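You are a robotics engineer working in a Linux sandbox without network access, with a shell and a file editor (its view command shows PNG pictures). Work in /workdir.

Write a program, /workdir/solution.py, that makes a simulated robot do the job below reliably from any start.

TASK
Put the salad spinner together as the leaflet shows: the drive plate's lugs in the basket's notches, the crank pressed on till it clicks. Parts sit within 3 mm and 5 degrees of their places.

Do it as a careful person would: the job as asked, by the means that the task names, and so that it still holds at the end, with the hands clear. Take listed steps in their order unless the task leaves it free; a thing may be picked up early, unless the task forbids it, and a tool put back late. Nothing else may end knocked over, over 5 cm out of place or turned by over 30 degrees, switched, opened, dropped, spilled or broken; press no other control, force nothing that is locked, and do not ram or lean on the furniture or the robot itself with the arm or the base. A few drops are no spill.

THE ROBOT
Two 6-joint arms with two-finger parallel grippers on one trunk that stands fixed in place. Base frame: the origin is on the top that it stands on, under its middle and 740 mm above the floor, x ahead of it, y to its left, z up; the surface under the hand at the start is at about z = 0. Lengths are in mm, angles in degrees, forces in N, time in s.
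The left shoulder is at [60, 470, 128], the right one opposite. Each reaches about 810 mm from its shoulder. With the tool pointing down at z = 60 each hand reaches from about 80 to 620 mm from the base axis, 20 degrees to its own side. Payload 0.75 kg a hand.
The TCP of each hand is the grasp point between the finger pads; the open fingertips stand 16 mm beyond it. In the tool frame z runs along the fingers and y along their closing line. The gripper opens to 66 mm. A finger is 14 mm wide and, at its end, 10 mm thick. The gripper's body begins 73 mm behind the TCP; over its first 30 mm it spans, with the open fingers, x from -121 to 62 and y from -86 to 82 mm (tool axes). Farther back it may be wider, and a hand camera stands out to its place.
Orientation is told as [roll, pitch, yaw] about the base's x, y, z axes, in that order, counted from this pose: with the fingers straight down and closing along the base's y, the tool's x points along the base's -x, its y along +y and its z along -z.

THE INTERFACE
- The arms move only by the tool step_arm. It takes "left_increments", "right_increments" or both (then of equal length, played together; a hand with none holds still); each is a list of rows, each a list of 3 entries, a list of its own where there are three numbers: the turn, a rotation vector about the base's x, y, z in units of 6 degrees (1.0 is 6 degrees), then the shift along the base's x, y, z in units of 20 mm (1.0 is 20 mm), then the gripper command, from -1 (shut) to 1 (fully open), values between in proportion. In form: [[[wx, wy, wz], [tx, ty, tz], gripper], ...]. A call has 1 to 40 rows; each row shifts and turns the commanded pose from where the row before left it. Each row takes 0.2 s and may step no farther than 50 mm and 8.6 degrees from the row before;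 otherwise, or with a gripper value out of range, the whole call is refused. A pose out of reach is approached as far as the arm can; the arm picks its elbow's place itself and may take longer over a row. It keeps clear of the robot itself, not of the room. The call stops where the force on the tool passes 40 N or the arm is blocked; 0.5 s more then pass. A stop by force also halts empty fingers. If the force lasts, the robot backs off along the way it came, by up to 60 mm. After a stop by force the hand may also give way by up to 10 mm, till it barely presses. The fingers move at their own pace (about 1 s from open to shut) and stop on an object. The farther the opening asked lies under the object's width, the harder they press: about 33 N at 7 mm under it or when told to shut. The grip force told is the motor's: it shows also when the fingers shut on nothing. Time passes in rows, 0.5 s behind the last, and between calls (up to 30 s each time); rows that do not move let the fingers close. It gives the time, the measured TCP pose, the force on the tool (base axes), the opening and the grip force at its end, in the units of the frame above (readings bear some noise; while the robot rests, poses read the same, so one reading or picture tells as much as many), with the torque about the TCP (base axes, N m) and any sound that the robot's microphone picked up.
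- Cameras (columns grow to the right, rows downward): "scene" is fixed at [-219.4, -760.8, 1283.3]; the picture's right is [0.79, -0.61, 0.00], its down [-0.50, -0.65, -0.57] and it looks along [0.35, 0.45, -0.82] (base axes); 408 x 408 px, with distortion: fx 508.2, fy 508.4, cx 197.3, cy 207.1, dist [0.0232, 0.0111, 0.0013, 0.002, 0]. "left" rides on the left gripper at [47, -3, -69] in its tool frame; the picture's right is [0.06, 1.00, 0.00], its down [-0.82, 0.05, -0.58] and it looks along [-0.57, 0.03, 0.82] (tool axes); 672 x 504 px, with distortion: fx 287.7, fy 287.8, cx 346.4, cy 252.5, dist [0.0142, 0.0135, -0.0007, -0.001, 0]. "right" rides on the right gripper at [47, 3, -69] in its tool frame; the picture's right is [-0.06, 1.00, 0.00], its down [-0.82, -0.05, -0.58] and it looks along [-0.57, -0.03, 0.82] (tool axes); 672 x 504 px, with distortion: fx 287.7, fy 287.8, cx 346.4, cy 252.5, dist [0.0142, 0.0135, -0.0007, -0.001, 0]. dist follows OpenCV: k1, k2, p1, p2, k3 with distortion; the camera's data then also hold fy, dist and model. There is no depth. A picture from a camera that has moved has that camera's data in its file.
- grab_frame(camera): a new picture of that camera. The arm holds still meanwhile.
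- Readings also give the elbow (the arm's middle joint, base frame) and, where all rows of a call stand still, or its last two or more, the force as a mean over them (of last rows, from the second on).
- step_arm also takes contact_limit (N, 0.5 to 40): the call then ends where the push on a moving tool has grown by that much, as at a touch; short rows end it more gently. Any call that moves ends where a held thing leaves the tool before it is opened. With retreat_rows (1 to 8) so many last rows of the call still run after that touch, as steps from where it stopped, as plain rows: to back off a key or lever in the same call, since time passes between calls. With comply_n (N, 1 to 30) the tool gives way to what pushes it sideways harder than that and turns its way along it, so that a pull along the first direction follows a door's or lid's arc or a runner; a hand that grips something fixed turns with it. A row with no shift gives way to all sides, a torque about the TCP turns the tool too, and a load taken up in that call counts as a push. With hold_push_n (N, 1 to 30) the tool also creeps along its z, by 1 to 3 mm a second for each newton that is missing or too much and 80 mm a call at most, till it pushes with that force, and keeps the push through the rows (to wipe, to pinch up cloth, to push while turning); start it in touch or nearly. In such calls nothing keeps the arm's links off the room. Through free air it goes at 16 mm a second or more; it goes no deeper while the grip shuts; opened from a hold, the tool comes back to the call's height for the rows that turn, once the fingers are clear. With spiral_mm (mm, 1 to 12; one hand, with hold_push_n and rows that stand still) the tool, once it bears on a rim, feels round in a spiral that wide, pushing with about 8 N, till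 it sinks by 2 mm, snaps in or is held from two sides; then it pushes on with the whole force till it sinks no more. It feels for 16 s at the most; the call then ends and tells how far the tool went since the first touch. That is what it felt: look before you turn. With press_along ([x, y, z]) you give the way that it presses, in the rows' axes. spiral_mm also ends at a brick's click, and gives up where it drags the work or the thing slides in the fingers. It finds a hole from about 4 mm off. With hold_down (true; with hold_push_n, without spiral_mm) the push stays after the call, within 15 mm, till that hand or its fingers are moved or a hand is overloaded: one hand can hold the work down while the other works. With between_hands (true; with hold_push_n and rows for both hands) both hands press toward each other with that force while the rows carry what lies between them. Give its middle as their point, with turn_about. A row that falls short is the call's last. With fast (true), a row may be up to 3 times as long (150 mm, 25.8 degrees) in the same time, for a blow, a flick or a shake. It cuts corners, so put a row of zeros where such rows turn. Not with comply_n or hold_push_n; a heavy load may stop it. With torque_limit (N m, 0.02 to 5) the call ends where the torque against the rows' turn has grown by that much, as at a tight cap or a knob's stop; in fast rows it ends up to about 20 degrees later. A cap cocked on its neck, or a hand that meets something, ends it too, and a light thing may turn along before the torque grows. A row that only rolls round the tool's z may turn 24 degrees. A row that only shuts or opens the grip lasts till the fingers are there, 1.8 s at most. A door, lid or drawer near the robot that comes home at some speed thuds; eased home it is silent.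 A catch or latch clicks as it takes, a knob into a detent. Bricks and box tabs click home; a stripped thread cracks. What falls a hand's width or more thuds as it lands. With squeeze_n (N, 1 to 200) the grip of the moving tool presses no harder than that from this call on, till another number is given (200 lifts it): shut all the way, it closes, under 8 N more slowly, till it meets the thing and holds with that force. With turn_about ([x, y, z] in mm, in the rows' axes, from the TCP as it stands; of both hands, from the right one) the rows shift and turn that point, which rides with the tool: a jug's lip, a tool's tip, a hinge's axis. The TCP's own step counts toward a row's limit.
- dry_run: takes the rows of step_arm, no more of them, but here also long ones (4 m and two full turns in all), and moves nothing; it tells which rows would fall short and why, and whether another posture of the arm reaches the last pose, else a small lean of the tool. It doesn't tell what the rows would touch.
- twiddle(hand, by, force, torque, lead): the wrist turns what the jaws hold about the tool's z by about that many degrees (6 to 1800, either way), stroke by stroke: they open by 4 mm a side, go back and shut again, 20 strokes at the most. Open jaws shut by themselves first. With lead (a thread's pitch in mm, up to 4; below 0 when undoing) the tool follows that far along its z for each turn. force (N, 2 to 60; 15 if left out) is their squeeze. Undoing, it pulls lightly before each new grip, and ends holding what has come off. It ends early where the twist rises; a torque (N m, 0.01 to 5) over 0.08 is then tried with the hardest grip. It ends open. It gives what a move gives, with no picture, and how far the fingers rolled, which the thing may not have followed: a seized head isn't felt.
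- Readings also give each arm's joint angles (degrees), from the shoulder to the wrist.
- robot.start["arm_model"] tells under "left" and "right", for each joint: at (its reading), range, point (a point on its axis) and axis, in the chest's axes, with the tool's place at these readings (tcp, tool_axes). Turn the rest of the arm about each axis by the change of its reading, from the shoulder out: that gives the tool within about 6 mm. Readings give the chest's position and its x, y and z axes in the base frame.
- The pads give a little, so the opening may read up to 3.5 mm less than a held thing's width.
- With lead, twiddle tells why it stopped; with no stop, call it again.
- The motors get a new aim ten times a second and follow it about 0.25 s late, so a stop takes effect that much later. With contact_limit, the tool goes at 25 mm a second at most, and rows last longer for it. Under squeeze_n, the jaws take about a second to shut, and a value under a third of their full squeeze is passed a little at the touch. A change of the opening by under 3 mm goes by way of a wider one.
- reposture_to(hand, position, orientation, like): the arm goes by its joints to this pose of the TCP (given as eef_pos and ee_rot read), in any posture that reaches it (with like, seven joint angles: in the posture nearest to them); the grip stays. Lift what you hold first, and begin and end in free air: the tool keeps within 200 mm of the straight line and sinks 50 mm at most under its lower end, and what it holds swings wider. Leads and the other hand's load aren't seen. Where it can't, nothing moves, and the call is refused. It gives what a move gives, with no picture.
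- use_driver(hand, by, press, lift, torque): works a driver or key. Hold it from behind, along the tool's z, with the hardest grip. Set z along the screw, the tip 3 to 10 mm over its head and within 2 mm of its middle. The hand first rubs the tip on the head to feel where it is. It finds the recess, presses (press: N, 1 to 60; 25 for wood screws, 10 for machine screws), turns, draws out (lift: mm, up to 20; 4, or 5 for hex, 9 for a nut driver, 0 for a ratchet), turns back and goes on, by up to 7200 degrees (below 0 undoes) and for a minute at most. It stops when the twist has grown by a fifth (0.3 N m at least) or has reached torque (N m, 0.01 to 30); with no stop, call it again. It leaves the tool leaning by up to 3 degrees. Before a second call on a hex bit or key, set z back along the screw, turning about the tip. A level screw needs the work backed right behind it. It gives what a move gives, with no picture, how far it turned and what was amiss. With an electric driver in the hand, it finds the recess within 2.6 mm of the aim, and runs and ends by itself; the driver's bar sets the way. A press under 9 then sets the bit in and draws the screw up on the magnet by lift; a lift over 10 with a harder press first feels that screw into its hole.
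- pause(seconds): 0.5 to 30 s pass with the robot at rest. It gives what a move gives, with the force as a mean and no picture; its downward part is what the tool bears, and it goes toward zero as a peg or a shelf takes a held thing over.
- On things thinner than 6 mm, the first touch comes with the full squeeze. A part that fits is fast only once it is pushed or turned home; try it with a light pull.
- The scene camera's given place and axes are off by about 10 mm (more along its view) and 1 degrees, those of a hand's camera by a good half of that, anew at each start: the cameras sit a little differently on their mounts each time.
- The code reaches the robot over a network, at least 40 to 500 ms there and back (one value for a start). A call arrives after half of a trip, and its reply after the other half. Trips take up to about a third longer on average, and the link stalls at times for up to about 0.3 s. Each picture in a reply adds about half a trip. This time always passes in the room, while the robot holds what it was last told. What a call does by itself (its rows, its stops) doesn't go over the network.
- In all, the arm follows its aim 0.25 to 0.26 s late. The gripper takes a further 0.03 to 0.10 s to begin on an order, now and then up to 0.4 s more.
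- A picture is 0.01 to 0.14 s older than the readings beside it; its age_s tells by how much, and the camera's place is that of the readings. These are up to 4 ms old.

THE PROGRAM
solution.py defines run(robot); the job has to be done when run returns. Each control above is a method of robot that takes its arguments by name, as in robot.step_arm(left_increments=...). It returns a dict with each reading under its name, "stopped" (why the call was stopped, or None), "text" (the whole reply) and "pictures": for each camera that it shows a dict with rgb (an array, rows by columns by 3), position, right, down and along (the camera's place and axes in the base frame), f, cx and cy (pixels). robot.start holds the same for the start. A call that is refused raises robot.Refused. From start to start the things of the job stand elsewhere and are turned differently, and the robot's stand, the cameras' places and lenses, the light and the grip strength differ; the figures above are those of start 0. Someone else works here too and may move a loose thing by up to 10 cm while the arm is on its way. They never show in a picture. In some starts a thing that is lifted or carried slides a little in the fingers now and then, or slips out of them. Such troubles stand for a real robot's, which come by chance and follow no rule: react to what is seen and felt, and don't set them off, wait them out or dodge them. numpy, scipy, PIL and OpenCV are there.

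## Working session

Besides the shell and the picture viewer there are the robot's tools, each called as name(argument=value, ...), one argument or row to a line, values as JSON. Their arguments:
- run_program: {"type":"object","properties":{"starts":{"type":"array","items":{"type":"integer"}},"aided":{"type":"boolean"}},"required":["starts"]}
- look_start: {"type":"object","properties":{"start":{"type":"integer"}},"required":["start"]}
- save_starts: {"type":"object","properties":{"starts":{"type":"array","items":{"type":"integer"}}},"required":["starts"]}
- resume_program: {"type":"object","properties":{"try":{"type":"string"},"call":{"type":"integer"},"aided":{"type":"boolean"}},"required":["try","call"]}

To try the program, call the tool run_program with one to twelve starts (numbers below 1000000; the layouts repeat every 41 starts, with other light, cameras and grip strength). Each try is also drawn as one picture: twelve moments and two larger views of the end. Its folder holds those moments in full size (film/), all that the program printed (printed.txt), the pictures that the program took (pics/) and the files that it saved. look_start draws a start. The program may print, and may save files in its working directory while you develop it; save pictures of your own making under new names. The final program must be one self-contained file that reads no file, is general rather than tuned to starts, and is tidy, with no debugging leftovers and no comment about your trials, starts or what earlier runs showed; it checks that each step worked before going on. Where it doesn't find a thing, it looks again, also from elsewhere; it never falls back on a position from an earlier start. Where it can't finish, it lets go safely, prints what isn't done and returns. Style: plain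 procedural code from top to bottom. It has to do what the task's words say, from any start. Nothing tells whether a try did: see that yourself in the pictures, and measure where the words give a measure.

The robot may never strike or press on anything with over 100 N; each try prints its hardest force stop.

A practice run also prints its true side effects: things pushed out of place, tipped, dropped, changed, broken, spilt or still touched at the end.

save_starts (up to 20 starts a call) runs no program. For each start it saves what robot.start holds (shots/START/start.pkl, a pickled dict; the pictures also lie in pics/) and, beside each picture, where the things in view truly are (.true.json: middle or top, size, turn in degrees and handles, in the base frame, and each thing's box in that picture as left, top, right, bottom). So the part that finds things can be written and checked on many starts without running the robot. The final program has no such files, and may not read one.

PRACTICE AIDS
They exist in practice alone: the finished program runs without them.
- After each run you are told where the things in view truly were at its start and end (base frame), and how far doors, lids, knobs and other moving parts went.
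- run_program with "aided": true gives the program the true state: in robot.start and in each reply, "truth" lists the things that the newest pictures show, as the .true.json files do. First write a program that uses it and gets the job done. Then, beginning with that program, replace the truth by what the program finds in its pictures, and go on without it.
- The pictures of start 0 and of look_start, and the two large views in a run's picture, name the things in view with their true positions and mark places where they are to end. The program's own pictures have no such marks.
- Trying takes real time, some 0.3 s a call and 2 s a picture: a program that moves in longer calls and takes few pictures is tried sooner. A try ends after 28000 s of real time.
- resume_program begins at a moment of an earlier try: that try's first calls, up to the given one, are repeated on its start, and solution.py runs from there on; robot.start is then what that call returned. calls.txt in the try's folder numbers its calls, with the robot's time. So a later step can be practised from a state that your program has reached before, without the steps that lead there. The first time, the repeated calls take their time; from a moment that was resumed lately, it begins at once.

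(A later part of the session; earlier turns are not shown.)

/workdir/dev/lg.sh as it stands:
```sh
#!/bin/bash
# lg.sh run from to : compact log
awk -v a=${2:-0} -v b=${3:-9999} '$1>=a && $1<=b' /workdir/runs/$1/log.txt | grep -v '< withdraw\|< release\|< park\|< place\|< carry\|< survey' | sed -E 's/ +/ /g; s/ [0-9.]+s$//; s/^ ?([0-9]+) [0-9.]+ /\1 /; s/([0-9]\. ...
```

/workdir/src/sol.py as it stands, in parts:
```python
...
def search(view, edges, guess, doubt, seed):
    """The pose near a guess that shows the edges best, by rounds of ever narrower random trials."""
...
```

run_program(
  starts=[0,13,22,25,26,27],
  aided=true,
)

```text
start 0: the program ran to its end; ended at 788 s after 357 calls; force stops 0; side effects: none; picture: runs/023_start0/film.png
truly, at the start (base frame, mm): spinner bowl middle [288.0, -39.0, 43.0], turned -89.0 degrees; spinner basket middle [252.0, 243.0, 52.0], turned -60.0 degrees; drive plate middle [282.0, -231.0, 31.0], turned -99.0 degrees; spinner lid middle [319.0, -464.0, 29.0], turned -46.0 degrees; spinner crank middle [268.0, 441.0, 19.0], turned -118.0 degrees; cream cutting board middle [321.0, 223.0, 4.0], turned -92.0 degrees; blue cutting board middle [294.0, -341.0, 4.0], turned -89.0 degrees; salad spinner leaflet middle [597.0, -97.0, 133.0], turned -90.0 degrees
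truly, at the end (base frame, mm): spinner bowl middle [288.0, -39.0, 43.0], turned -89.0 degrees; spinner basket middle [287.0, -38.0, 51.0], turned -25.0 degrees; drive plate middle [287.0, -38.0, 113.0], turned -25.0 degrees; spinner lid middle [287.0, -39.0, 99.0], turned -52.0 degrees; spinner crank middle [349.0, 40.0, 12.0], turned 24.0 degrees; blue cutting board middle [294.0, -341.0, 4.0], turned -89.0 degrees; cream cutting board middle [321.0, 223.0, 4.0], turned -92.0 degrees; grater housing middle [370.0, -660.0, 76.0], turned -90.0 degrees; grater crank middle [256.0, -645.0, 12.0], turned 162.0 degrees
The basket has slipped out of the fingers.
The basket is in place.
The plate has slipped out of the fingers.
The plate is in place.
The lid has slipped out of the fingers.
The lid is in place.
The crank has slipped out of the fingers.
The crank is not to be found.
Not done: crank

start 13: the program ran to its end; ended at 455 s after 279 calls; force stops 0; side effects: none; picture: runs/023_start13/film.png
truly, at the start (base frame, mm): spinner bowl middle [287.0, -38.0, 43.0], turned -89.0 degrees; spinner basket middle [225.0, 215.0, 52.0], turned 92.0 degrees; drive plate middle [281.0, -233.0, 31.0], turned -96.0 degrees; spinner lid middle [383.0, -428.0, 29.0], turned -92.0 degrees; spinner crank middle [238.0, 347.0, 27.0], turned 95.0 degrees; cream cutting board middle [322.0, 229.0, 4.0], turned -87.0 degrees; salad spinner leaflet middle [580.0, 86.0, 133.0], turned -91.0 degrees; blue cutting board middle [300.0, -342.0, 4.0], turned -86.0 degrees
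truly, at the end (base frame, mm): spinner bowl middle [288.0, -38.0, 43.0], turned -91.0 degrees; spinner basket middle [290.0, -41.0, 52.0], turned -15.0 degrees; spinner lid middle [292.0, -46.0, 102.0], turned -78.0 degrees; spinner crank middle [271.0, -65.0, 142.0], turned 125.0 degrees; blue cutting board middle [300.0, -342.0, 4.0], turned -86.0 degrees; cream cutting board middle [322.0, 229.0, 4.0], turned -87.0 degrees; grater housing middle [370.0, -660.0, 76.0], turned -90.0 degrees; grater crank middle [256.0, -645.0, 12.0], turned 162.0 degrees
The basket has slipped out of the fingers.
The basket has slipped out of the fingers.
The basket is in place.
The plate has slipped out of the fingers.
The plate is in place.
The lid has slipped out of the fingers.
The lid is in place.
The crank has slipped out of the fingers.
The crank is in place.

start 22: the program ran to its end; ended at 462 s after 286 calls; force stops 0; side effects: none; picture: runs/023_start22/film.png
truly, at the start (base frame, mm): spinner bowl middle [250.0, -40.0, 43.0], turned -90.0 degrees; spinner basket middle [204.0, 166.0, 52.0], turned 40.0 degrees; drive plate middle [287.0, -241.0, 31.0], turned 5.0 degrees; spinner lid middle [318.0, -494.0, 28.0], turned -81.0 degrees; spinner crank middle [352.0, 308.0, 27.0], turned 157.0 degrees; salad spinner leaflet middle [515.0, -38.0, 133.0], turned -87.0 degrees; blue cutting board middle [283.0, -342.0, 4.0], turned -91.0 degrees; cream cutting board middle [260.0, 230.0, 4.0], turned -90.0 degrees
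truly, at the end (base frame, mm): spinner bowl middle [250.0, -40.0, 43.0], turned -90.0 degrees; spinner basket middle [250.0, -39.0, 51.0], turned -119.0 degrees; spinner lid middle [251.0, -39.0, 99.0], turned -81.0 degrees; spinner crank middle [244.0, -65.0, 140.0], turned 164.0 degrees; blue cutting board middle [283.0, -342.0, 4.0], turned -91.0 degrees; cream cutting board middle [260.0, 230.0, 4.0], turned -90.0 degrees; grater housing middle [320.0, -660.0, 76.0], turned -90.0 degrees; grater crank middle [206.0, -645.0, 12.0], turned 162.0 degrees
The basket has slipped out of the fingers.
The basket is in place.
The plate has slipped out of the fingers.
The plate has slipped out of the fingers.
The plate is in place.
The lid has slipped out of the fingers.
The lid is in place.
The crank has slipped out of the fingers.
The crank is in place.

start 25: the program ran to its end; ended at 525 s after 251 calls; force stops 0; side effects: none; picture: runs/023_start25/film.png
truly, at the start (base frame, mm): spinner bowl middle [315.0, 15.0, 43.0], turned -85.0 degrees; spinner basket middle [291.0, 271.0, 52.0], turned -52.0 degrees; drive plate middle [258.0, -179.0, 31.0], turned -173.0 degrees; spinner lid middle [281.0, -389.0, 29.0], turned -180.0 degrees; spinner crank middle [223.0, 446.0, 27.0], turned -153.0 degrees; salad spinner leaflet middle [541.0, -43.0, 133.0], turned -92.0 degrees; cream cutting board middle [281.0, 312.0, 4.0], turned -94.0 degrees; blue cutting board middle [317.0, -291.0, 4.0], turned -90.0 degrees
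truly, at the end (base frame, mm): spinner bowl middle [315.0, 15.0, 43.0], turned -85.0 degrees; spinner basket middle [315.0, 15.0, 51.0], turned -148.0 degrees; drive plate middle [316.0, 15.0, 113.0], turned -148.0 degrees; spinner lid middle [316.0, 14.0, 99.0], turned -135.0 degrees; spinner crank middle [258.0, 131.0, 12.0], turned 146.0 degrees; cream cutting board middle [281.0, 312.0, 4.0], turned -94.0 degrees; blue cutting board middle [317.0, -291.0, 4.0], turned -90.0 degrees; grater housing middle [370.0, -610.0, 76.0], turned -90.0 degrees; grater crank middle [256.0, -595.0, 12.0], turned 162.0 degrees
The basket has slipped out of the fingers.
The basket is in place.
The plate has slipped out of the fingers.
The plate is in place.
The lid has slipped out of the fingers.
The lid is in place.
The crank has slipped out of the fingers.
The crank lies where no hand can take it.
Not done: crank

start 26: the program ran to its end; ended at 577 s after 276 calls; force stops 0; side effects: none; picture: runs/023_start26/film.png
truly, at the start (base frame, mm): spinner bowl middle [250.0, 60.0, 43.0], turned -90.0 degrees; spinner basket middle [207.0, 259.0, 52.0], turned -69.0 degrees; drive plate middle [297.0, -174.0, 31.0], turned -170.0 degrees; spinner lid middle [270.0, -398.0, 29.0], turned -173.0 degrees; spinner crank middle [342.0, 404.0, 27.0], turned 172.0 degrees; salad spinner leaflet middle [537.0, 32.0, 133.0], turned -96.0 degrees; cream cutting board middle [260.0, 330.0, 4.0], turned -90.0 degrees; blue cutting board middle [266.0, -249.0, 4.0], turned -95.0 degrees
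truly, at the end (base frame, mm): spinner bowl middle [250.0, 61.0, 43.0], turned -90.0 degrees; spinner basket middle [250.0, 62.0, 51.0], turned -59.0 degrees; spinner lid middle [249.0, 62.0, 99.0], turned -149.0 degrees; spinner crank middle [446.0, 205.0, 12.0], turned -155.0 degrees; grater housing middle [320.0, -560.0, 76.0], turned -90.0 degrees; cream cutting board middle [260.0, 330.0, 4.0], turned -90.0 degrees; grater crank middle [206.0, -545.0, 12.0], turned 162.0 degrees; blue cutting board middle [266.0, -249.0, 4.0], turned -95.0 degrees; cheese grater leaflet middle [544.0, -690.0, 133.0], turned -90.0 degrees
The basket has slipped out of the fingers.
The basket is in place.
The plate has slipped out of the fingers.
The plate is in place.
The lid has slipped out of the fingers.
The lid is in place.
The crank has slipped out of the fingers.
The crank is not to be found.
Not done: crank

start 27: the program ran to its end; ended at 551 s after 325 calls; force stops 0; side effects: none; picture: runs/023_start27/film.png
truly, at the start (base frame, mm): spinner bowl middle [345.0, 76.0, 43.0], turned 177.0 degrees; spinner basket middle [223.0, 360.0, 52.0], turned 97.0 degrees; drive plate middle [274.0, -137.0, 31.0], turned -99.0 degrees; spinner lid middle [225.0, -354.0, 29.0], turned -4.0 degrees; spinner crank middle [372.0, 485.0, 27.0], turned -118.0 degrees; grater housing middle [370.0, -560.0, 76.0], turned -90.0 degrees; grater crank middle [256.0, -545.0, 12.0], turned 162.0 degrees; cream cutting board middle [301.0, 356.0, 4.0], turned -101.0 degrees; cheese grater leaflet middle [594.0, -690.0, 133.0], turned -90.0 degrees; blue cutting board middle [286.0, -247.0, 4.0], turned -89.0 degrees; salad spinner leaflet middle [613.0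, 67.0, 133.0], turned -74.0 degrees; cheddar cube middle [360.0, -805.0, 24.0], turned -82.0 degrees
truly, at the end (base frame, mm): spinner bowl middle [345.0, 76.0, 43.0], turned 177.0 degrees; spinner basket middle [345.0, 76.0, 51.0], turned 92.0 degrees; spinner lid middle [344.0, 75.0, 99.0], turned 31.0 degrees; spinner crank middle [371.0, 69.0, 140.0], turned -102.0 degrees; cream cutting board middle [301.0, 356.0, 4.0], turned -101.0 degrees; grater housing middle [370.0, -560.0, 76.0], turned -90.0 degrees; grater crank middle [256.0, -545.0, 12.0], turned 162.0 degrees; blue cutting board middle [286.0, -247.0, 4.0], turned -89.0 degrees
The basket has slipped out of the fingers.
The basket is in place.
The plate has slipped out of the fingers.
The plate is in place.
The lid has slipped out of the fingers.
The lid is in place.
The crank has slipped out of the fingers.
The crank is in place.
```

```bash
cd /workdir; python3 dev/chk.py 023; grep -h -A0 'PROVOKED\|dropping' runs/023_start13/log.txt; n=$(grep 'PROVOKED DROP lid' runs/023_start13/log.txt | awk '{print $1}'); dev/lg.sh 023_start13 $n 300 | grep -v '^[0-9]* \. .*gap [0-9.]* $' | grep 'lid\|STOP\|HEARD\|press' | cut -c1-185 | head -70
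```

```text
023_start0 BAD [np.float64(7.0), np.float64(90.0), np.float64(78.0), np.float64(0.0)] off [1, 1, 1, 90] | b 1 p 1 l 2 | attempts 13 locate 5 alignF 2 closeF 0 watchF 0 down 2 stop 4 reach 4 chi>15 4 
023_start13 BAD [np.float64(1.0), np.float64(85.0), np.float64(73.0), np.float64(121.0)] off [4, 10, 9, 13] | b 0 p 0 l 1 c 3 | attempts 13 locate 5 alignF 4 closeF 0 watchF 0 down 0 stop 4 reach 0 chi>15 3 
023_start22 OK off [1, 2, 1, 2] | b 1 p 0 l 2 c 1 | attempts 14 locate 5 alignF 2 closeF 0 watchF 0 down 1 stop 4 reach 0 chi>15 0 
023_start25 BAD [np.float64(7.0), np.float64(90.0), np.float64(78.0), np.float64(0.0)] off [0, 1, 1, 145] | b 1 p 1 l 1 | attempts 12 locate 5 alignF 2 closeF 1 watchF 0 down 0 stop 4 reach 0 chi>15 2 
023_start26 BAD [np.float64(7.0), np.float64(90.0), np.float64(78.0), np.float64(0.0)] off [1, 1, 1, 250] | b 0 p 1 l 1 | attempts 12 locate 4 alignF 2 closeF 0 watchF 0 down 1 stop 4 reach 0 chi>15 2 
023_start27 OK off [0, 1, 1, 1] | b 1 p 1 l 2 c 2 | attempts 14 locate 4 alignF 3 closeF 0 watchF 0 down 2 stop 4 reach 0 chi>15 1 
 46   99.8       dropping basket at [-17.6 112.8  90.6]
 46   99.8       PROVOKED DROP basket
--
114  227.9       dropping plate at [  -3.8 -137.7  117. ]
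114  227.9       PROVOKED DROP plate
--
169  305.8       dropping lid at [  33.6 -128.3  135. ]
169  305.8       PROVOKED DROP lid
--
227  387.9       dropping crank at [ -6.  133.8 138.4]
227  387.9       PROVOKED DROP crank
169 SEE left lid track 0.69/243 miss [ 1.3 -4.1 0.4 -0.4 0. 0.9] chi 3 (342.2 -231.9 144.3 y-20.1 t1.5) TRUE(338 -230 142 y-111 t1)
169 align lid 70.0 3
169 dropping lid at [ 33.6 -128.3 135. ]
169 PROVOKED DROP lid
170 . right 3 [ 323.6 -165.8 198.6] F [-5. -8.1 -5. ] gap 0.0 STOPPED the held thing left the tool 
172 attempt lid
172 locate lid
174 SEE right lid detect 0.94/264 (322.7 -161.0 54.8 y-72.0 t32.2) TRUE(321 -171 -10 y-110 t32)
176 SEE right lid track 0.94/257 miss [ 0. 0.3 0.3 -0.4 1.4 -2.3] chi 0 (322.7 -160.8 55.0 y-72.1 t32.2) TRUE(321 -171 -10 y-110 t32)
176 < is_seated False lid (322.7 -160.8 55.0 y-72.1 t32.2) seat (291.4 -36.8 77.5 y-13.0 t0.0) TRUE(321 -171 -10 y-110 t32) below TRUE(286 -36 90 y-103 t0) cpu 0.0
176 watch lid
178 pick lid
180 SEE right lid track 0.92/227 miss [-0.8 0.2 -0.5 -0.2 -0.3 0.4] chi 1 (322.4 -160.6 54.8 y-71.9 t32.1) TRUE(321 -171 -10 y-110 t32)
182 SEE right lid track 0.90/195 miss [-0.6 0.2 0.6 -0.9 3.5 -5.7] chi 1 (322.2 -160.4 55.1 y-72.0 t32.1) TRUE(321 -171 -10 y-110 t32)
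184 SEE right lid track 0.84/183 miss [-0.1 -0.1 0.2 -0.5 1.5 -2.8] chi 0 (322.1 -160.4 55.2 y-72.2 t32.1) TRUE(321 -171 -10 y-110 t32)
187 SEE right lid track 0.87/154 miss [ 0.2 0.6 0.3 -0.1 -0.1 -0.5] chi 0 (320.8 -161.9 78.2 y-72.4 t31.6) TRUE(320 -173 14 y-109 t32)
187 place lid
187 carry lid 201 147.5
189 SEE right lid track 0.84/154 miss [-0. 0. -0. 0. 0. -0.9] chi 0 (324.7 -160.2 153.8 y-54.8 t0.6) TRUE(320 -160 154 y-87 t1)
190 SEE left lid track 0.78/234 miss [ 0.8 -3.5 -0.3 -0.4 -0.1 0. ] chi 5 (325.0 -160.9 154.0 y-54.8 t0.5) TRUE(320 -160 154 y-87 t1)
190 align lid 70.0 3
194 SEE right lid track 0.79/153 miss [-0. 0.1 -0. 0.1 -0. -0.1] chi 0 (290.1 -36.0 147.8 y-43.3 t0.3) TRUE(285 -35 148 y-76 t0)
195 SEE left lid track 0.92/221 miss [-0.2 -1.7 -1.1 -0.1 0. 0.2] chi 3 (289.8 -36.5 147.3 y-43.3 t0.2) TRUE(285 -35 148 y-76 t0)
196 SEE left lid track 0.91/219 miss [ 0. -1. -0.1 -0. -0. 0.1] chi 2 (289.9 -36.8 147.4 y-43.3 t0.2) TRUE(285 -35 148 y-76 t0)
196 align lid 42.0 1.1
200 SEE right lid track 0.81/154 miss [ 0.1 0. -0. -0.1 0. -0.9] chi 0 (291.5 -37.3 119.8 y-43.3 t0.3) TRUE(286 -36 120 y-76 t0)
201 SEE left lid track 0.89/211 miss [ 0. -1.2 -0.7 0. -0. 0.1] chi 1 (291.5 -37.6 119.7 y-43.3 t0.3) TRUE(286 -36 120 y-76 t0)
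203 SEE right lid track 0.82/153 miss [ 0. 0. -0. -0. 0. -0.4] chi 0 (291.7 -37.1 117.9 y-43.5 t0.2) TRUE(287 -36 118 y-76 t0)
204 SEE left lid track 0.89/212 miss [-0. -1.2 -0.6 0.1 -0.1 0.1] chi 1 (291.6 -37.3 117.8 y-43.5 t0.1) TRUE(287 -36 118 y-76 t0)
204 lower lid
206 release lid
210 SEE left lid track 0.90/270 miss [ 0.3 -4.8 -0.7 -0.1 0.1 -0. ] chi 3 (291.7 -39.8 77.3 y-43.4 t0.1) TRUE(287 -39 78 y-76 t0)
211 SEE right lid track 0.90/222 miss [ 0.1 0.3 -0.3 -0.1 0. -1.5] chi 0 (291.7 -39.7 77.3 y-43.4 t0.1) TRUE(287 -39 78 y-76 t0)
211 attempt lid
211 < is_seated True lid (291.7 -39.7 77.3 y-43.4 t0.1) seat (291.1 -36.0 77.4 y-13.0 t0.0) TRUE(287 -39 78 y-76 t0) below TRUE(287 -37 90 y-103 t0) cpu 0.0
213 SEE right lid track 0.94/259 miss [ 0.7 2.1 -0.5 0.1 -0. -0.4] chi 3 (291.8 -39.3 77.4 y-43.4 t0.1) TRUE(287 -39 78 y-76 t0)
227 SEE right lid track 0.94/259 miss [ 0.5 1. -1. -0. -0. -1.5] chi 1 (291.8 -39.1 77.4 y-43.4 t0.1) TRUE(287 -39 78 y-76 t0)
228 . left 2 [284. 99.5 178.2] F [-5.6 12.1 -6.3] gap 0.0 STOPPED the held thing left the tool 
236 SEE right lid track 0.93/257 miss [ 0.5 1.1 -0.6 0. -0. -0.7] chi 1 (291.8 -38.9 77.4 y-43.4 t0.1) TRUE(287 -39 78 y-76 t0)
249 SEE right lid track 0.92/259 miss [ 4.3 -3.7 2.8 3.6 1.8 -0.6] chi 438 (296.1 -42.7 80.1 y-44.0 t4.1) TRUE(291 -44 73 y-78 t4)
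252 SEE right lid track 0.90/213 miss [-0.2 -0.2 0.2 -0. 0.1 -0.6] chi 0 (296.0 -42.7 80.1 y-44.0 t4.1) TRUE(291 -44 73 y-78 t4)
257 SEE right lid track 0.91/189 miss [-0.1 -0. 0. 0.1 -0.2 3.5] chi 0 (296.0 -42.8 80.1 y-44.0 t4.1) TRUE(291 -44 73 y-78 t4)
263 . left 8 [295.7 -40. 145.3] F [-5.3 5.8 12.3] gap 23.4 HEARD snap 
263 < press True cpu 0.0
271 END lid (296.1 -42.9 80.2 y-44.0 t4.1) TRUE(292 -46 73 y-78 t4)
```

```bash
cd /workdir; dev/lg.sh 023_start13 226 262 | cut -c1-175 | grep -v '< \(attempt\|close_in\|watch\|locate\|pick\)' | head -60; python3 dev/rl.py /tmp/a.png 2 023_start13:232 023_start13:236 023_start13:249 023_start13:252
```

```text
226 SEE left crank track 0.76/51 miss [ 0.1 0.8 -0.6 3.3 0.3 0.8] chi 3 (283.6 140.4 147.4 y-139.7 t4.3) TRUE(279 139 142 y130 t7)
227 SEE right crank track 0.76/42 miss [ 0.2 -0.1 -0.4 -0.3 0.2 0.6] chi 0 (283.8 140.3 147.1 y-139.6 t4.4) TRUE(279 139 142 y130 t7)
227 SEE right lid track 0.94/259 miss [ 0.5 1. -1. -0. -0. -1.5] chi 1 (291.8 -39.1 77.4 y-43.4 t0.1) TRUE(287 -39 78 y-76 t0)
227 align crank 35.0 3
227 dropping crank at [ -6. 133.8 138.4]
227 PROVOKED DROP crank
228 . left 2 [284. 99.5 178.2] F [-5.6 12.1 -6.3] gap 0.0 STOPPED the held thing left the tool 
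228 < align False cpu 0.0
229 . left 1 [283.6 98.7 178.2] F [-0.3 2. 1.2] gap 65.9 
230 . left 8 [275.1 107.2 260.1] F [-0.4 1. -8. ] gap 65.9 
230 attempt crank
230 locate crank
231 . left 9 [273.4 152.2 257.6] F [ 5.2 -8.7 3.4] gap 65.9 
232 SEE left crank detect 0.70/95 (310.3 84.4 7.6 y-151.8 t15.4) TRUE(305 82 -2 y121 t20)
233 . left 10 [296. 128. 171.6] F [ 1.1 -2.9 6. ] gap 65.9 
234 SEE left crank track 0.67/95 miss [-0.5 1.9 4.6 2. -1.1 1.1] chi 1 (310.0 85.7 10.8 y-151.0 t16.8) TRUE(305 82 -2 y121 t20)
234 < is_seated False crank (310.0 85.7 10.8 y-151.0 t16.8) seat (291.9 -39.1 120.9 y-43.4 t0.0) TRUE(305 82 -2 y121 t20) below TRUE(287 -39 78 y-76 t0) cpu 0.0
234 watch crank
235 . right 6 [ 236.2 -149.8 241.8] F [ 1.4 -1.4 5. ] gap 66.2 
236 SEE right lid track 0.93/257 miss [ 0.5 1.1 -0.6 0. -0. -0.7] chi 1 (291.8 -38.9 77.4 y-43.4 t0.1) TRUE(287 -39 78 y-76 t0)
236 pick crank
236 close_in PLAN cost=2.5 hand=left tilt=38.0 side=0.0 heading=-91.0 last_heading=271.6 goal (291.9 -39.1 120.9 y-43.4 t0.0)
237 . left 10 [303.8 122.2 127.4] F [ 1.6 -1.4 5.3] gap 65.9 
238 SEE left crank track 0.70/96 miss [-0.7 1.3 2.1 1.8 0.7 1.1] chi 2 (309.6 86.4 12.2 y-150.5 t17.5) TRUE(305 82 -2 y121 t20)
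239 . left 6 [304.1 99.7 65.4] F [-7.4 10.7 1.3] gap 65.9 
240 SEE left crank track 0.71/88 miss [-0.4 -0.4 -0. 0.1 0.6 0.6] chi 1 (309.4 86.4 12.3 y-150.4 t17.5) TRUE(305 82 -2 y121 t20)
241 . left 1 [304.3 99.3 65.6] F [-5.8 7.9 -0.3] gap 40.0 
242 . left 5 [305.6 88.7 37.4] F [-7.5 10.4 1.5] gap 40.0 
243 SEE left crank track 0.74/62 miss [ 0.1 0. 0.1 0.5 1.5 -0. ] chi 1 (309.5 86.3 12.3 y-150.4 t17.6) TRUE(305 82 -2 y121 t20)
244 . left 1 [305.9 87.6 37.3] F [-6. 8.7 2.2] gap 22.9 
245 . left 5 [304.7 88.7 56.5] F [-0.5 1.2 -7.8] gap 22.9 
246 SEE left crank track 0.69/52 miss [-1.4 1.2 0.4 1.5 1.7 0.6] chi 1 (307.6 87.7 31.7 y-150.2 t19.5) TRUE(303 82 17 y121 t20)
246 place crank
246 carry crank 177.1 155.9
247 . left 10 [304.5 92.5 182.3] F [-0.3 -0.3 -8.6] gap 22.9 
248 SEE left crank track 0.78/52 miss [-0.2 0.3 0.1 0.9 0.8 -0.1] chi 0 (308.7 83.8 158.7 y-139.3 t0.6) TRUE(304 84 158 y131 t1)
249 SEE right crank track 0.82/60 miss [ 1.3 1.8 0. 0.3 0.2 -0. ] chi 1 (309.0 83.8 159.1 y-139.2 t0.7) TRUE(304 84 159 y131 t1)
249 SEE right lid track 0.92/259 miss [ 4.3 -3.7 2.8 3.6 1.8 -0.6] chi 438 (296.1 -42.7 80.1 y-44.0 t4.1) TRUE(291 -44 73 y-78 t4)
249 align crank 35.0 3
250 . left 8 [295.2 -38.4 184.9] F [-8. 14.7 -4.7] gap 22.9 
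251 SEE left crank track 0.68/51 miss [-0.1 -0.1 -0. -0.5 0.5 -0.2] chi 0 (298.2 -48.8 162.3 y-148.5 t1.1) TRUE(293 -48 161 y122 t2)
252 SEE right crank track 0.77/69 miss [ 1.5 2.1 -1.3 1.7 0. -1.3] chi 2 (298.4 -48.7 162.1 y-149.0 t0.7) TRUE(293 -48 161 y122 t2)
252 SEE right lid track 0.90/213 miss [-0.2 -0.2 0.2 -0. 0.1 -0.6] chi 0 (296.0 -42.7 80.1 y-44.0 t4.1) TRUE(291 -44 73 y-78 t4)
253 SEE right crank track 0.79/69 miss [ 1.3 1.9 -1. 0.8 0.1 -0.9] chi 1 (298.5 -48.5 162.0 y-149.2 t0.6) TRUE(293 -48 161 y122 t2)
253 < align True cpu 0.8
253 align crank 19.0 1.1
254 . left 4 [294.5 -35.7 166.3] F [ 1.7 -3.3 6.2] gap 22.9 
255 . left 3 [295.7 -36.4 163.6] F [-7.5 10.4 -3.3] gap 22.9 
256 SEE left crank track 0.75/51 miss [-0. -0.3 -0.1 -0.8 0.1 0.4] chi 0 (298.7 -46.7 140.7 y-148.4 t0.6) TRUE(293 -46 140 y122 t1)
257 SEE right crank track 0.75/51 miss [ 0.3 1.5 -1. 0.7 -0.3 0.4] chi 1 (298.5 -46.3 140.5 y-148.2 t0.2) TRUE(293 -46 140 y122 t1)
257 SEE right lid track 0.91/189 miss [-0.1 -0. 0. 0.1 -0.2 3.5] chi 0 (296.0 -42.8 80.1 y-44.0 t4.1) TRUE(291 -44 73 y-78 t4)
258 SEE right crank track 0.70/52 miss [ 0.5 0.9 -0.6 0.2 -0.2 0.3] chi 0 (298.5 -46.3 140.5 y-148.1 t0.1) TRUE(293 -46 140 y122 t1)
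258 < align True cpu 0.7
259 . left 5 [295.3 -37.1 157.2] F [ 2.1 -2.9 6.5] gap 22.9 
260 . left 6 [294.7 -37.6 147.3] F [ 2.3 -1.2 7.9] gap 22.9 
261 . left 5 [294.9 -38.3 147. ] F [ 2.4 -0.9 12.8] gap 22.9 
262 . left 7 [295.2 -39.6 146.1] F [ 3.1 -3. 16.8] gap 23.1 
```

```bash
cd /workdir; for s in 0 25 26; do n=$(grep 'PROVOKED DROP crank' runs/023_start$s/log.txt | awk '{print $1}'); echo == $s; grep 'dropping crank' runs/023_start$s/log.txt; dev/lg.sh 023_start$s $((n+2)) 400 | grep -v '^[0-9]* \. .*gap [0-9.]* $' | grep -v '< attempt\|END\|errors\|park' | cut -c1-150 | head -22; done
```

```text
== 0
211  363.6       dropping crank at [ -1.8  24.3 143.2]
214 attempt crank
214 locate crank
216 not right crank detect 0.49/67 TRUE(482 -46 0 y67 t90)
218 not left crank detect 0.27/87 TRUE(482 -46 0 y67 t90)
220 not right crank detect 0.42/60 TRUE(482 -46 0 y67 t90)
222 not left crank detect 0.50/58 TRUE(482 -46 0 y67 t90)
224 not right crank detect 0.40/61 TRUE(482 -46 0 y67 t90)
226 not right crank detect 0.30/78 TRUE(482 -46 0 y67 t90)
228 not left crank detect 0.45/74 TRUE(482 -46 0 y67 t90)
230 not left crank detect 0.33/66 TRUE(482 -46 0 y67 t90)
232 not right crank detect 0.24/68 TRUE(482 -46 0 y67 t90)
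234 not right crank detect 0.56/58 TRUE(482 -46 0 y67 t90)
236 not left crank detect 0.50/64 TRUE(482 -46 0 y67 t90)
238 not left crank detect 0.38/53 TRUE(482 -46 0 y67 t90)
242 not right crank detect 0.56/58 TRUE(482 -46 0 y67 t90)
248 not right crank detect 0.40/95 TRUE(482 -46 0 y67 t90)
250 not right crank detect 0.49/64 TRUE(482 -46 0 y67 t90)
252 not left crank detect 0.53/71 TRUE(482 -46 0 y67 t90)
254 not left crank detect 0.42/64 TRUE(482 -46 0 y67 t90)
256 not right crank detect 0.62/92 TRUE(482 -46 0 y67 t90)
258 not right crank detect 0.50/62 TRUE(482 -46 0 y67 t90)
260 not left crank detect 0.55/70 TRUE(482 -46 0 y67 t90)
== 25
234  486.1       dropping crank at [-45.6 166.4 115.3]
237 attempt crank
237 locate crank
239 SEE left crank detect 0.81/96 (279.7 155.2 12.6 y-176.7 t94.3) TRUE(273 154 0 y146 t90)
241 SEE left crank track 0.71/96 miss [ 0.1 -1.4 -2.1 -1.2 -1.4 0.7] chi 1 (279.7 154.2 11.1 y-175.2 t93.4) TRUE(273 154 0 y146 t90)
241 < locate True cpu 1.8
241 < is_seated False crank (279.7 154.2 11.1 y-175.2 t93.4) seat (313.8 14.4 120.6 y-42.6 t0.0) TRUE(273 154 0 y146 t90) below TRUE(316 14 78 y-135 t
241 plan_relay crank
241 < plan_relay PLAN cost=143.7 hand=right tilt=-10.0 side=0.0 heading=34.8 last_heading=30.0 goal (312.9 -184.1 8.0 y0.0 t0.0) cpu 5.0
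243 cpu 126.1
== 26
207  362.7       dropping crank at [ 15.4  62.1 144.5]
210 attempt crank
210 locate crank
212 not left crank detect 0.40/80 TRUE(434 230 0 y-155 t90)
214 not right crank detect 0.39/98 TRUE(434 230 0 y-155 t90)
216 not left crank detect 0.54/86 TRUE(434 230 0 y-155 t90)
218 not right crank detect 0.39/63 TRUE(434 230 0 y-155 t90)
220 not left crank detect 0.33/57 TRUE(434 230 0 y-155 t90)
222 not left crank detect 0.35/51 TRUE(434 230 0 y-155 t90)
224 not left crank detect 0.52/90 TRUE(434 230 0 y-155 t90)
226 not left crank detect 0.51/92 TRUE(434 230 0 y-155 t90)
228 not right crank detect 0.52/89 TRUE(434 230 0 y-155 t90)
230 not right crank detect 0.35/53 TRUE(434 230 0 y-155 t90)
232 not left crank detect 0.39/65 TRUE(434 230 0 y-155 t90)
234 not left crank detect 0.47/68 TRUE(434 230 0 y-155 t90)
236 not right crank detect 0.22/75 TRUE(434 230 0 y-155 t90)
244 not left crank detect 0.38/65 TRUE(434 230 0 y-155 t90)
246 not left crank detect 0.40/66 TRUE(434 230 0 y-155 t90)
248 not left crank detect 0.45/81 TRUE(434 230 0 y-155 t90)
250 not left crank detect 0.50/89 TRUE(434 230 0 y-155 t90)
252 not right crank detect 0.34/53 TRUE(434 230 0 y-155 t90)
254 not right crank detect 0.21/87 TRUE(434 230 0 y-155 t90)
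256 not left crank detect 0.62/72 TRUE(434 230 0 y-155 t90)
```

```bash
cd /workdir; n=$(grep 'PROVOKED DROP crank' runs/023_start0/log.txt | awk '{print $1}'); dev/lg.sh 023_start0 260 400 | grep -v '^[0-9]* \. .*gap [0-9.]* $' | grep -v '< attempt\|END\|errors\|park\|not .* detect' | cut -c1-190 | head -50; python3 dev/rl.py /tmp/a.png 2 023_start0:216 023_start0:218 023_start26:212 023_start25:241
```

```text
264 SEE right crank detect 0.71/71 (479.3 -66.0 20.3 y-147.6 t77.5) TRUE(482 -46 0 y67 t90)
266 SEE right crank track 0.83/100 miss [ 11.5 26.5 -13.9 -3. -8. -5.8] chi 17 (490.9 -39.8 7.8 y-156.0 t83.0) TRUE(482 -46 0 y67 t90)
266 < locate True cpu 77.9
266 < is_seated False crank (490.9 -39.8 7.8 y-156.0 t83.0) seat (288.8 -38.6 119.7 y4.7 t0.0) TRUE(482 -46 0 y67 t90) below TRUE(288 -38 78 y-53 t0) cpu 0.0
266 plan_relay crank
266 < plan_relay PLAN cost=44.0 hand=left tilt=-34.0 side=0.0 heading=-51.0 last_heading=15.0 goal (288.9 160.5 8.0 y0.0 t0.0) cpu 5.4
266 watch crank
268 SEE right lid track 0.93/256 miss [ 0.7 0.4 0.9 0. -0. -1. ] chi 1 (288.6 -38.5 76.3 y4.7 t0.3) TRUE(288 -38 78 y-53 t0)
268 < watch True cpu 0.2
268 pick crank
268 close_in PLAN cost=45.7 hand=left tilt=-34.0 side=0.0 heading=-51.0 last_heading=49.7 goal (288.8 -38.6 119.7 y4.7 t0.0)
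270 SEE left crank track 0.84/94 miss [-0.7 -2.2 2.1 -6.2 -1.4 -1.2] chi 18 (490.1 -41.0 9.2 y-155.8 t86.1) TRUE(482 -46 0 y67 t90)
272 SEE left crank track 0.78/87 miss [-0. -0.8 0.6 -3.5 -0.4 -1.5] chi 9 (490.1 -41.1 9.3 y-155.8 t87.3) TRUE(482 -46 0 y67 t90)
277 SEE left crank track 0.67/77 miss [ 0.5 -1.1 0.2 0.5 0.4 -1.3] chi 2 (490.2 -41.3 9.3 y-156.1 t87.2) TRUE(485 -31 -1 y100 t87)
277 < close_in True cpu 0.6
280 SEE left crank track 0.67/69 miss [ 0. -2.7 0.9 -2.7 -0.1 -0.8] chi 1 (490.6 -39.7 17.4 y-155.2 t88.0) TRUE(477 -14 8 y137 t88)
280 < pick True cpu 0.9
280 place crank
280 carry crank 177.1 154.7
281 . left 40 [488.9 -26.8 93.1] F [-2.6 2.1 1.7] gap 22.8 ['left hand out of reach, approached as far as the arm can']
281 put_back crank
281 set_down crank
281 carry crank
282 . left 40 [383.2 80.5 111.2] F [ 8.1 -7.5 5.2] gap 22.8 ['left hand out of reach, approached as far as the arm can']
282 release crank
285 . left 9 [377.4 87.4 123.5] F [ 17.4 -19.5 1.8] gap 39.7 ['left hand out of reach, approached as far as the arm can']
286 < set_down None cpu 0.0
286 < put_back None cpu 0.1
287 not right crank track 0.14/52 TRUE(360 15 0 y24 t90)
288 not left crank track 0.23/58 TRUE(360 15 0 y24 t90)
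288 attempt crank
288 locate crank
289 . left 19 [341.5 130.8 218.3] F [ 13. -14.3 3.1] gap 65.6 ['left hand out of reach, approached as far as the arm can']
345 SEE right crank detect 0.66/61 (364.6 173.7 28.9 y84.5 t22.1) TRUE(360 15 0 y24 t90)
347 < locate False cpu 48.6
349 cpu 199.9
```

View /tmp/a.png

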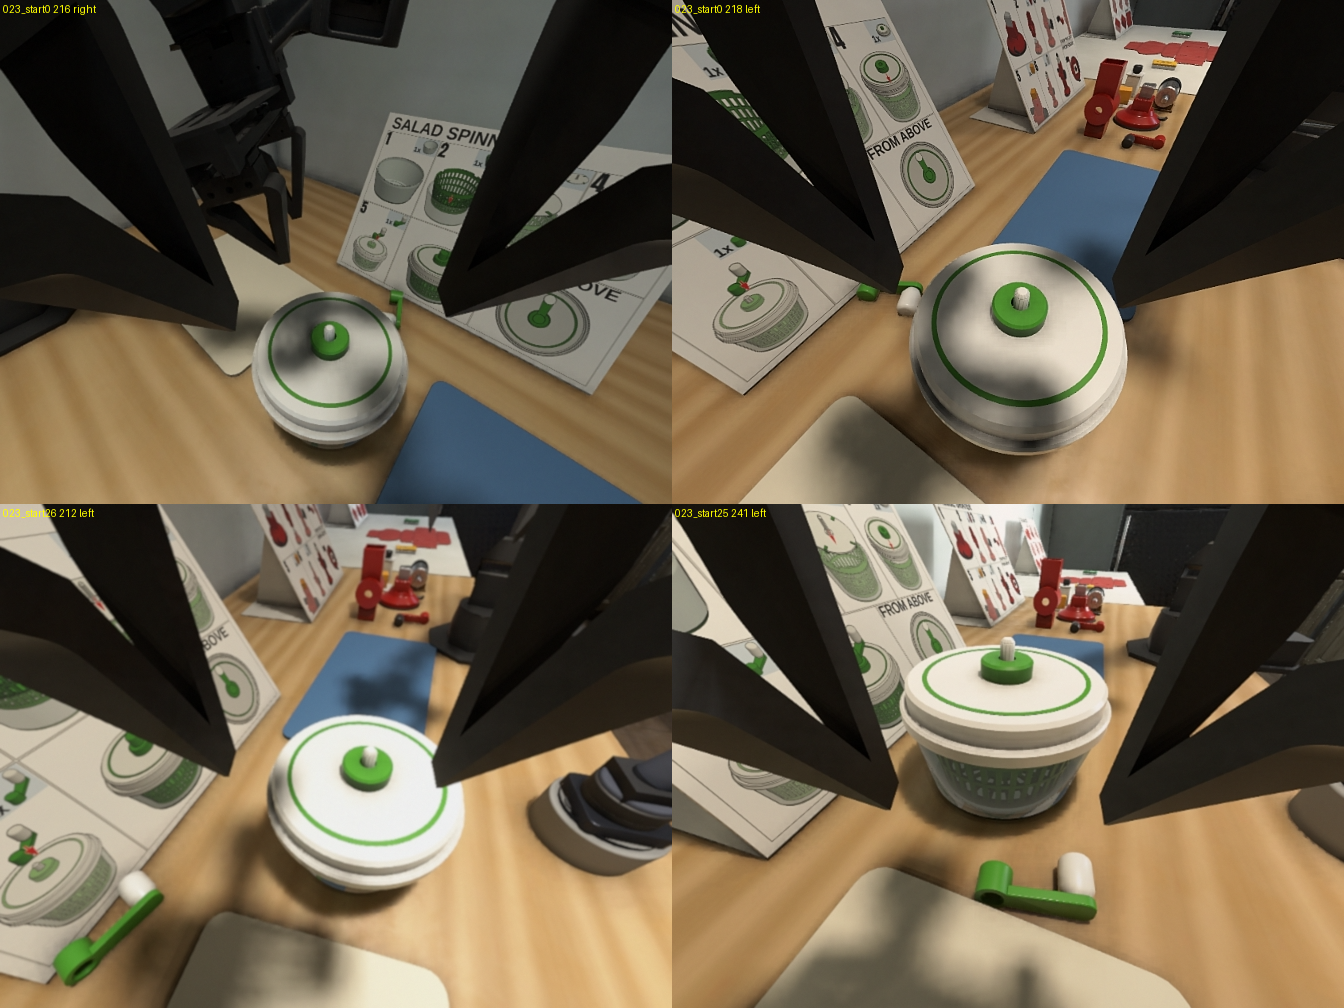

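```bash
cd /workdir; cat > dev/drops.py <<'E'
import sys,glob,re
for d in sorted(sum([glob.glob(f'/workdir/runs/{a}*') for a in sys.argv[1:]],[])):
    L=open(d+'/log.txt').read().splitlines()
    bowl=[l for l in L if 'END bowl' in l][0]; bx,by=map(int,re.search(r'TRUE\((\d+) (-?\d+)',bowl).groups())
    for i,l in enumerate(L):
        m=re.search(r'^ *(\d+) +[\d.]+ +locate (\w+)',l)
        if m and int(m[1])>13:
            n=m[2]; rest=L[i:]; j=[k for k,x in enumerate(rest) if '< locate' in x][0]
            seen=[x for x in rest[:j] if 'TRUE' in x]
            t=re.search(r'TRUE\((-?\d+) (-?\d+) (-?\d+) y(-?\d+) t(\d+)',seen[-1])
            plan=[x for x in rest[j:j+14] if 'PLAN' in x]
            pv=any('PROVOKED' in x for x in L[max(0,i-12):i])
            print(d.split('/')[-1],m[1],n,'P' if pv else ' ','rel',int(t[1])-bx,int(t[2])-by,'z',t[3],'tilt',t[5],'views',len(seen),rest[j].split()[4],re.sub(r'(side|heading|last_heading)=\S+ |goal.*','',plan[-1].split('PLAN')[1]) if plan else '')
E
python3 dev/drops.py 020 021_start1 021_start8 022 023
```

```text
020_start24 40 bowl   rel 0 0 z 0 tilt 0 views 2 True  cost=0.0 hand=left tilt=14.0 
020_start24 59 basket   rel 57 246 z 8 tilt 0 views 2 True  cost=0.0 hand=left tilt=14.0 
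020_start24 72 basket   rel 11 220 z 8 tilt 0 views 2 True  cost=0.0 hand=left tilt=14.0 
021_start1 27 basket   rel 45 188 z 8 tilt 0 views 2 True  cost=0.0 hand=left tilt=14.0 
021_start1 87 plate   rel 0 1 z 90 tilt 0 views 2 True  cost=0.4 hand=right tilt=14.0 
021_start1 130 crank   rel -64 435 z 8 tilt 0 views 12 True  cost=2.4 hand=left tilt=-10.0 
021_start8 26 basket   rel -133 265 z 8 tilt 0 views 2 True  cost=0.0 hand=left tilt=14.0 
021_start8 44 basket   rel -134 262 z 8 tilt 0 views 2 True  cost=0.0 hand=left tilt=14.0 
021_start8 127 lid   rel -33 -195 z 8 tilt 0 views 2 True  cost=0.0 hand=right tilt=14.0 
021_start8 207 crank   rel -147 61 z 0 tilt 0 views 2 True  cost=0.9 hand=left tilt=14.0 
022_start14 43 basket   rel -1 0 z 7 tilt 0 views 2 True  cost=0.0 hand=right tilt=14.0 
022_start21 152 crank   rel 77 179 z 8 tilt 0 views 2 True  cost=0.5 hand=left tilt=14.0 
022_start21 170 crank   rel 73 174 z 8 tilt 0 views 2 True  cost=0.6 hand=left tilt=6.0 
023_start0 27 basket P rel -31 179 z 8 tilt 0 views 2 True  cost=0.0 hand=left tilt=14.0 
023_start0 91 plate P rel -5 -130 z -16 tilt 41 views 2 True  cost=2.7 hand=right tilt=6.0 
023_start0 142 lid P rel 19 -202 z 8 tilt 0 views 2 True  cost=0.0 hand=right tilt=14.0 
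023_start0 214 crank P rel 194 -7 z 0 tilt 90 views 23 True  cost=45.7 hand=left tilt=-34.0 
023_start0 288 crank   rel 72 54 z 0 tilt 90 views 22 False 
023_start13 26 basket   rel -47 246 z 8 tilt 0 views 2 True  cost=0.1 hand=left tilt=14.0 
023_start13 48 basket P rel -31 221 z -36 tilt 78 views 4 True  cost=6.9 hand=left tilt=38.0 
023_start13 117 plate P rel 0 -162 z 8 tilt 0 views 2 True  cost=0.1 hand=right tilt=14.0 
023_start13 172 lid P rel 33 -133 z -10 tilt 32 views 2 True  cost=0.2 hand=right tilt=14.0 
023_start13 230 crank P rel 17 120 z -2 tilt 20 views 2 True  cost=2.5 hand=left tilt=38.0 
023_start22 31 basket P rel -22 205 z -32 tilt 78 views 4 True  cost=9.4 hand=left tilt=38.0 
023_start22 98 plate   rel 37 -200 z 8 tilt 0 views 2 True  cost=0.1 hand=right tilt=14.0 
023_start22 119 plate P rel 33 -181 z 8 tilt 0 views 2 True  cost=0.0 hand=right tilt=14.0 
023_start22 169 lid P rel 31 -203 z 8 tilt 0 views 2 True  cost=0.0 hand=right tilt=14.0 
023_start22 220 crank P rel 26 85 z 106 tilt 0 views 2 True  cost=0.9 hand=right tilt=22.0 
023_start25 73 basket P rel -1 167 z -38 tilt 77 views 4 True  cost=5.5 hand=left tilt=38.0 
023_start25 132 plate P rel -53 -178 z 8 tilt 0 views 2 True  cost=0.0 hand=right tilt=14.0 
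023_start25 187 lid P rel -13 -144 z 7 tilt 32 views 2 True  cost=1.1 hand=right tilt=14.0 
023_start25 237 crank P rel -42 139 z 0 tilt 90 views 2 True  cost=143.7 hand=right tilt=-10.0 
023_start26 27 basket P rel -9 200 z 8 tilt 0 views 2 True  cost=0.0 hand=left tilt=14.0 
023_start26 86 plate P rel 38 -179 z 8 tilt 0 views 2 True  cost=0.1 hand=right tilt=14.0 
023_start26 140 lid P rel 5 -101 z 1 tilt 36 views 2 True  cost=0.5 hand=right tilt=6.0 
023_start26 210 crank P rel 184 169 z 0 tilt 90 views 24 False 
023_start27 30 basket P rel -2 6 z -12 tilt 32 views 2 True  cost=1.1 hand=left tilt=30.0 
023_start27 115 plate P rel -61 -178 z 8 tilt 0 views 2 True  cost=0.8 hand=left tilt=22.0 
023_start27 182 lid P rel -29 -108 z -11 tilt 35 views 2 True  cost=2.8 hand=left tilt=38.0 
023_start27 247 crank P rel -8 84 z 106 tilt 0 views 3 True  cost=0.3 hand=left tilt=14.0 
```

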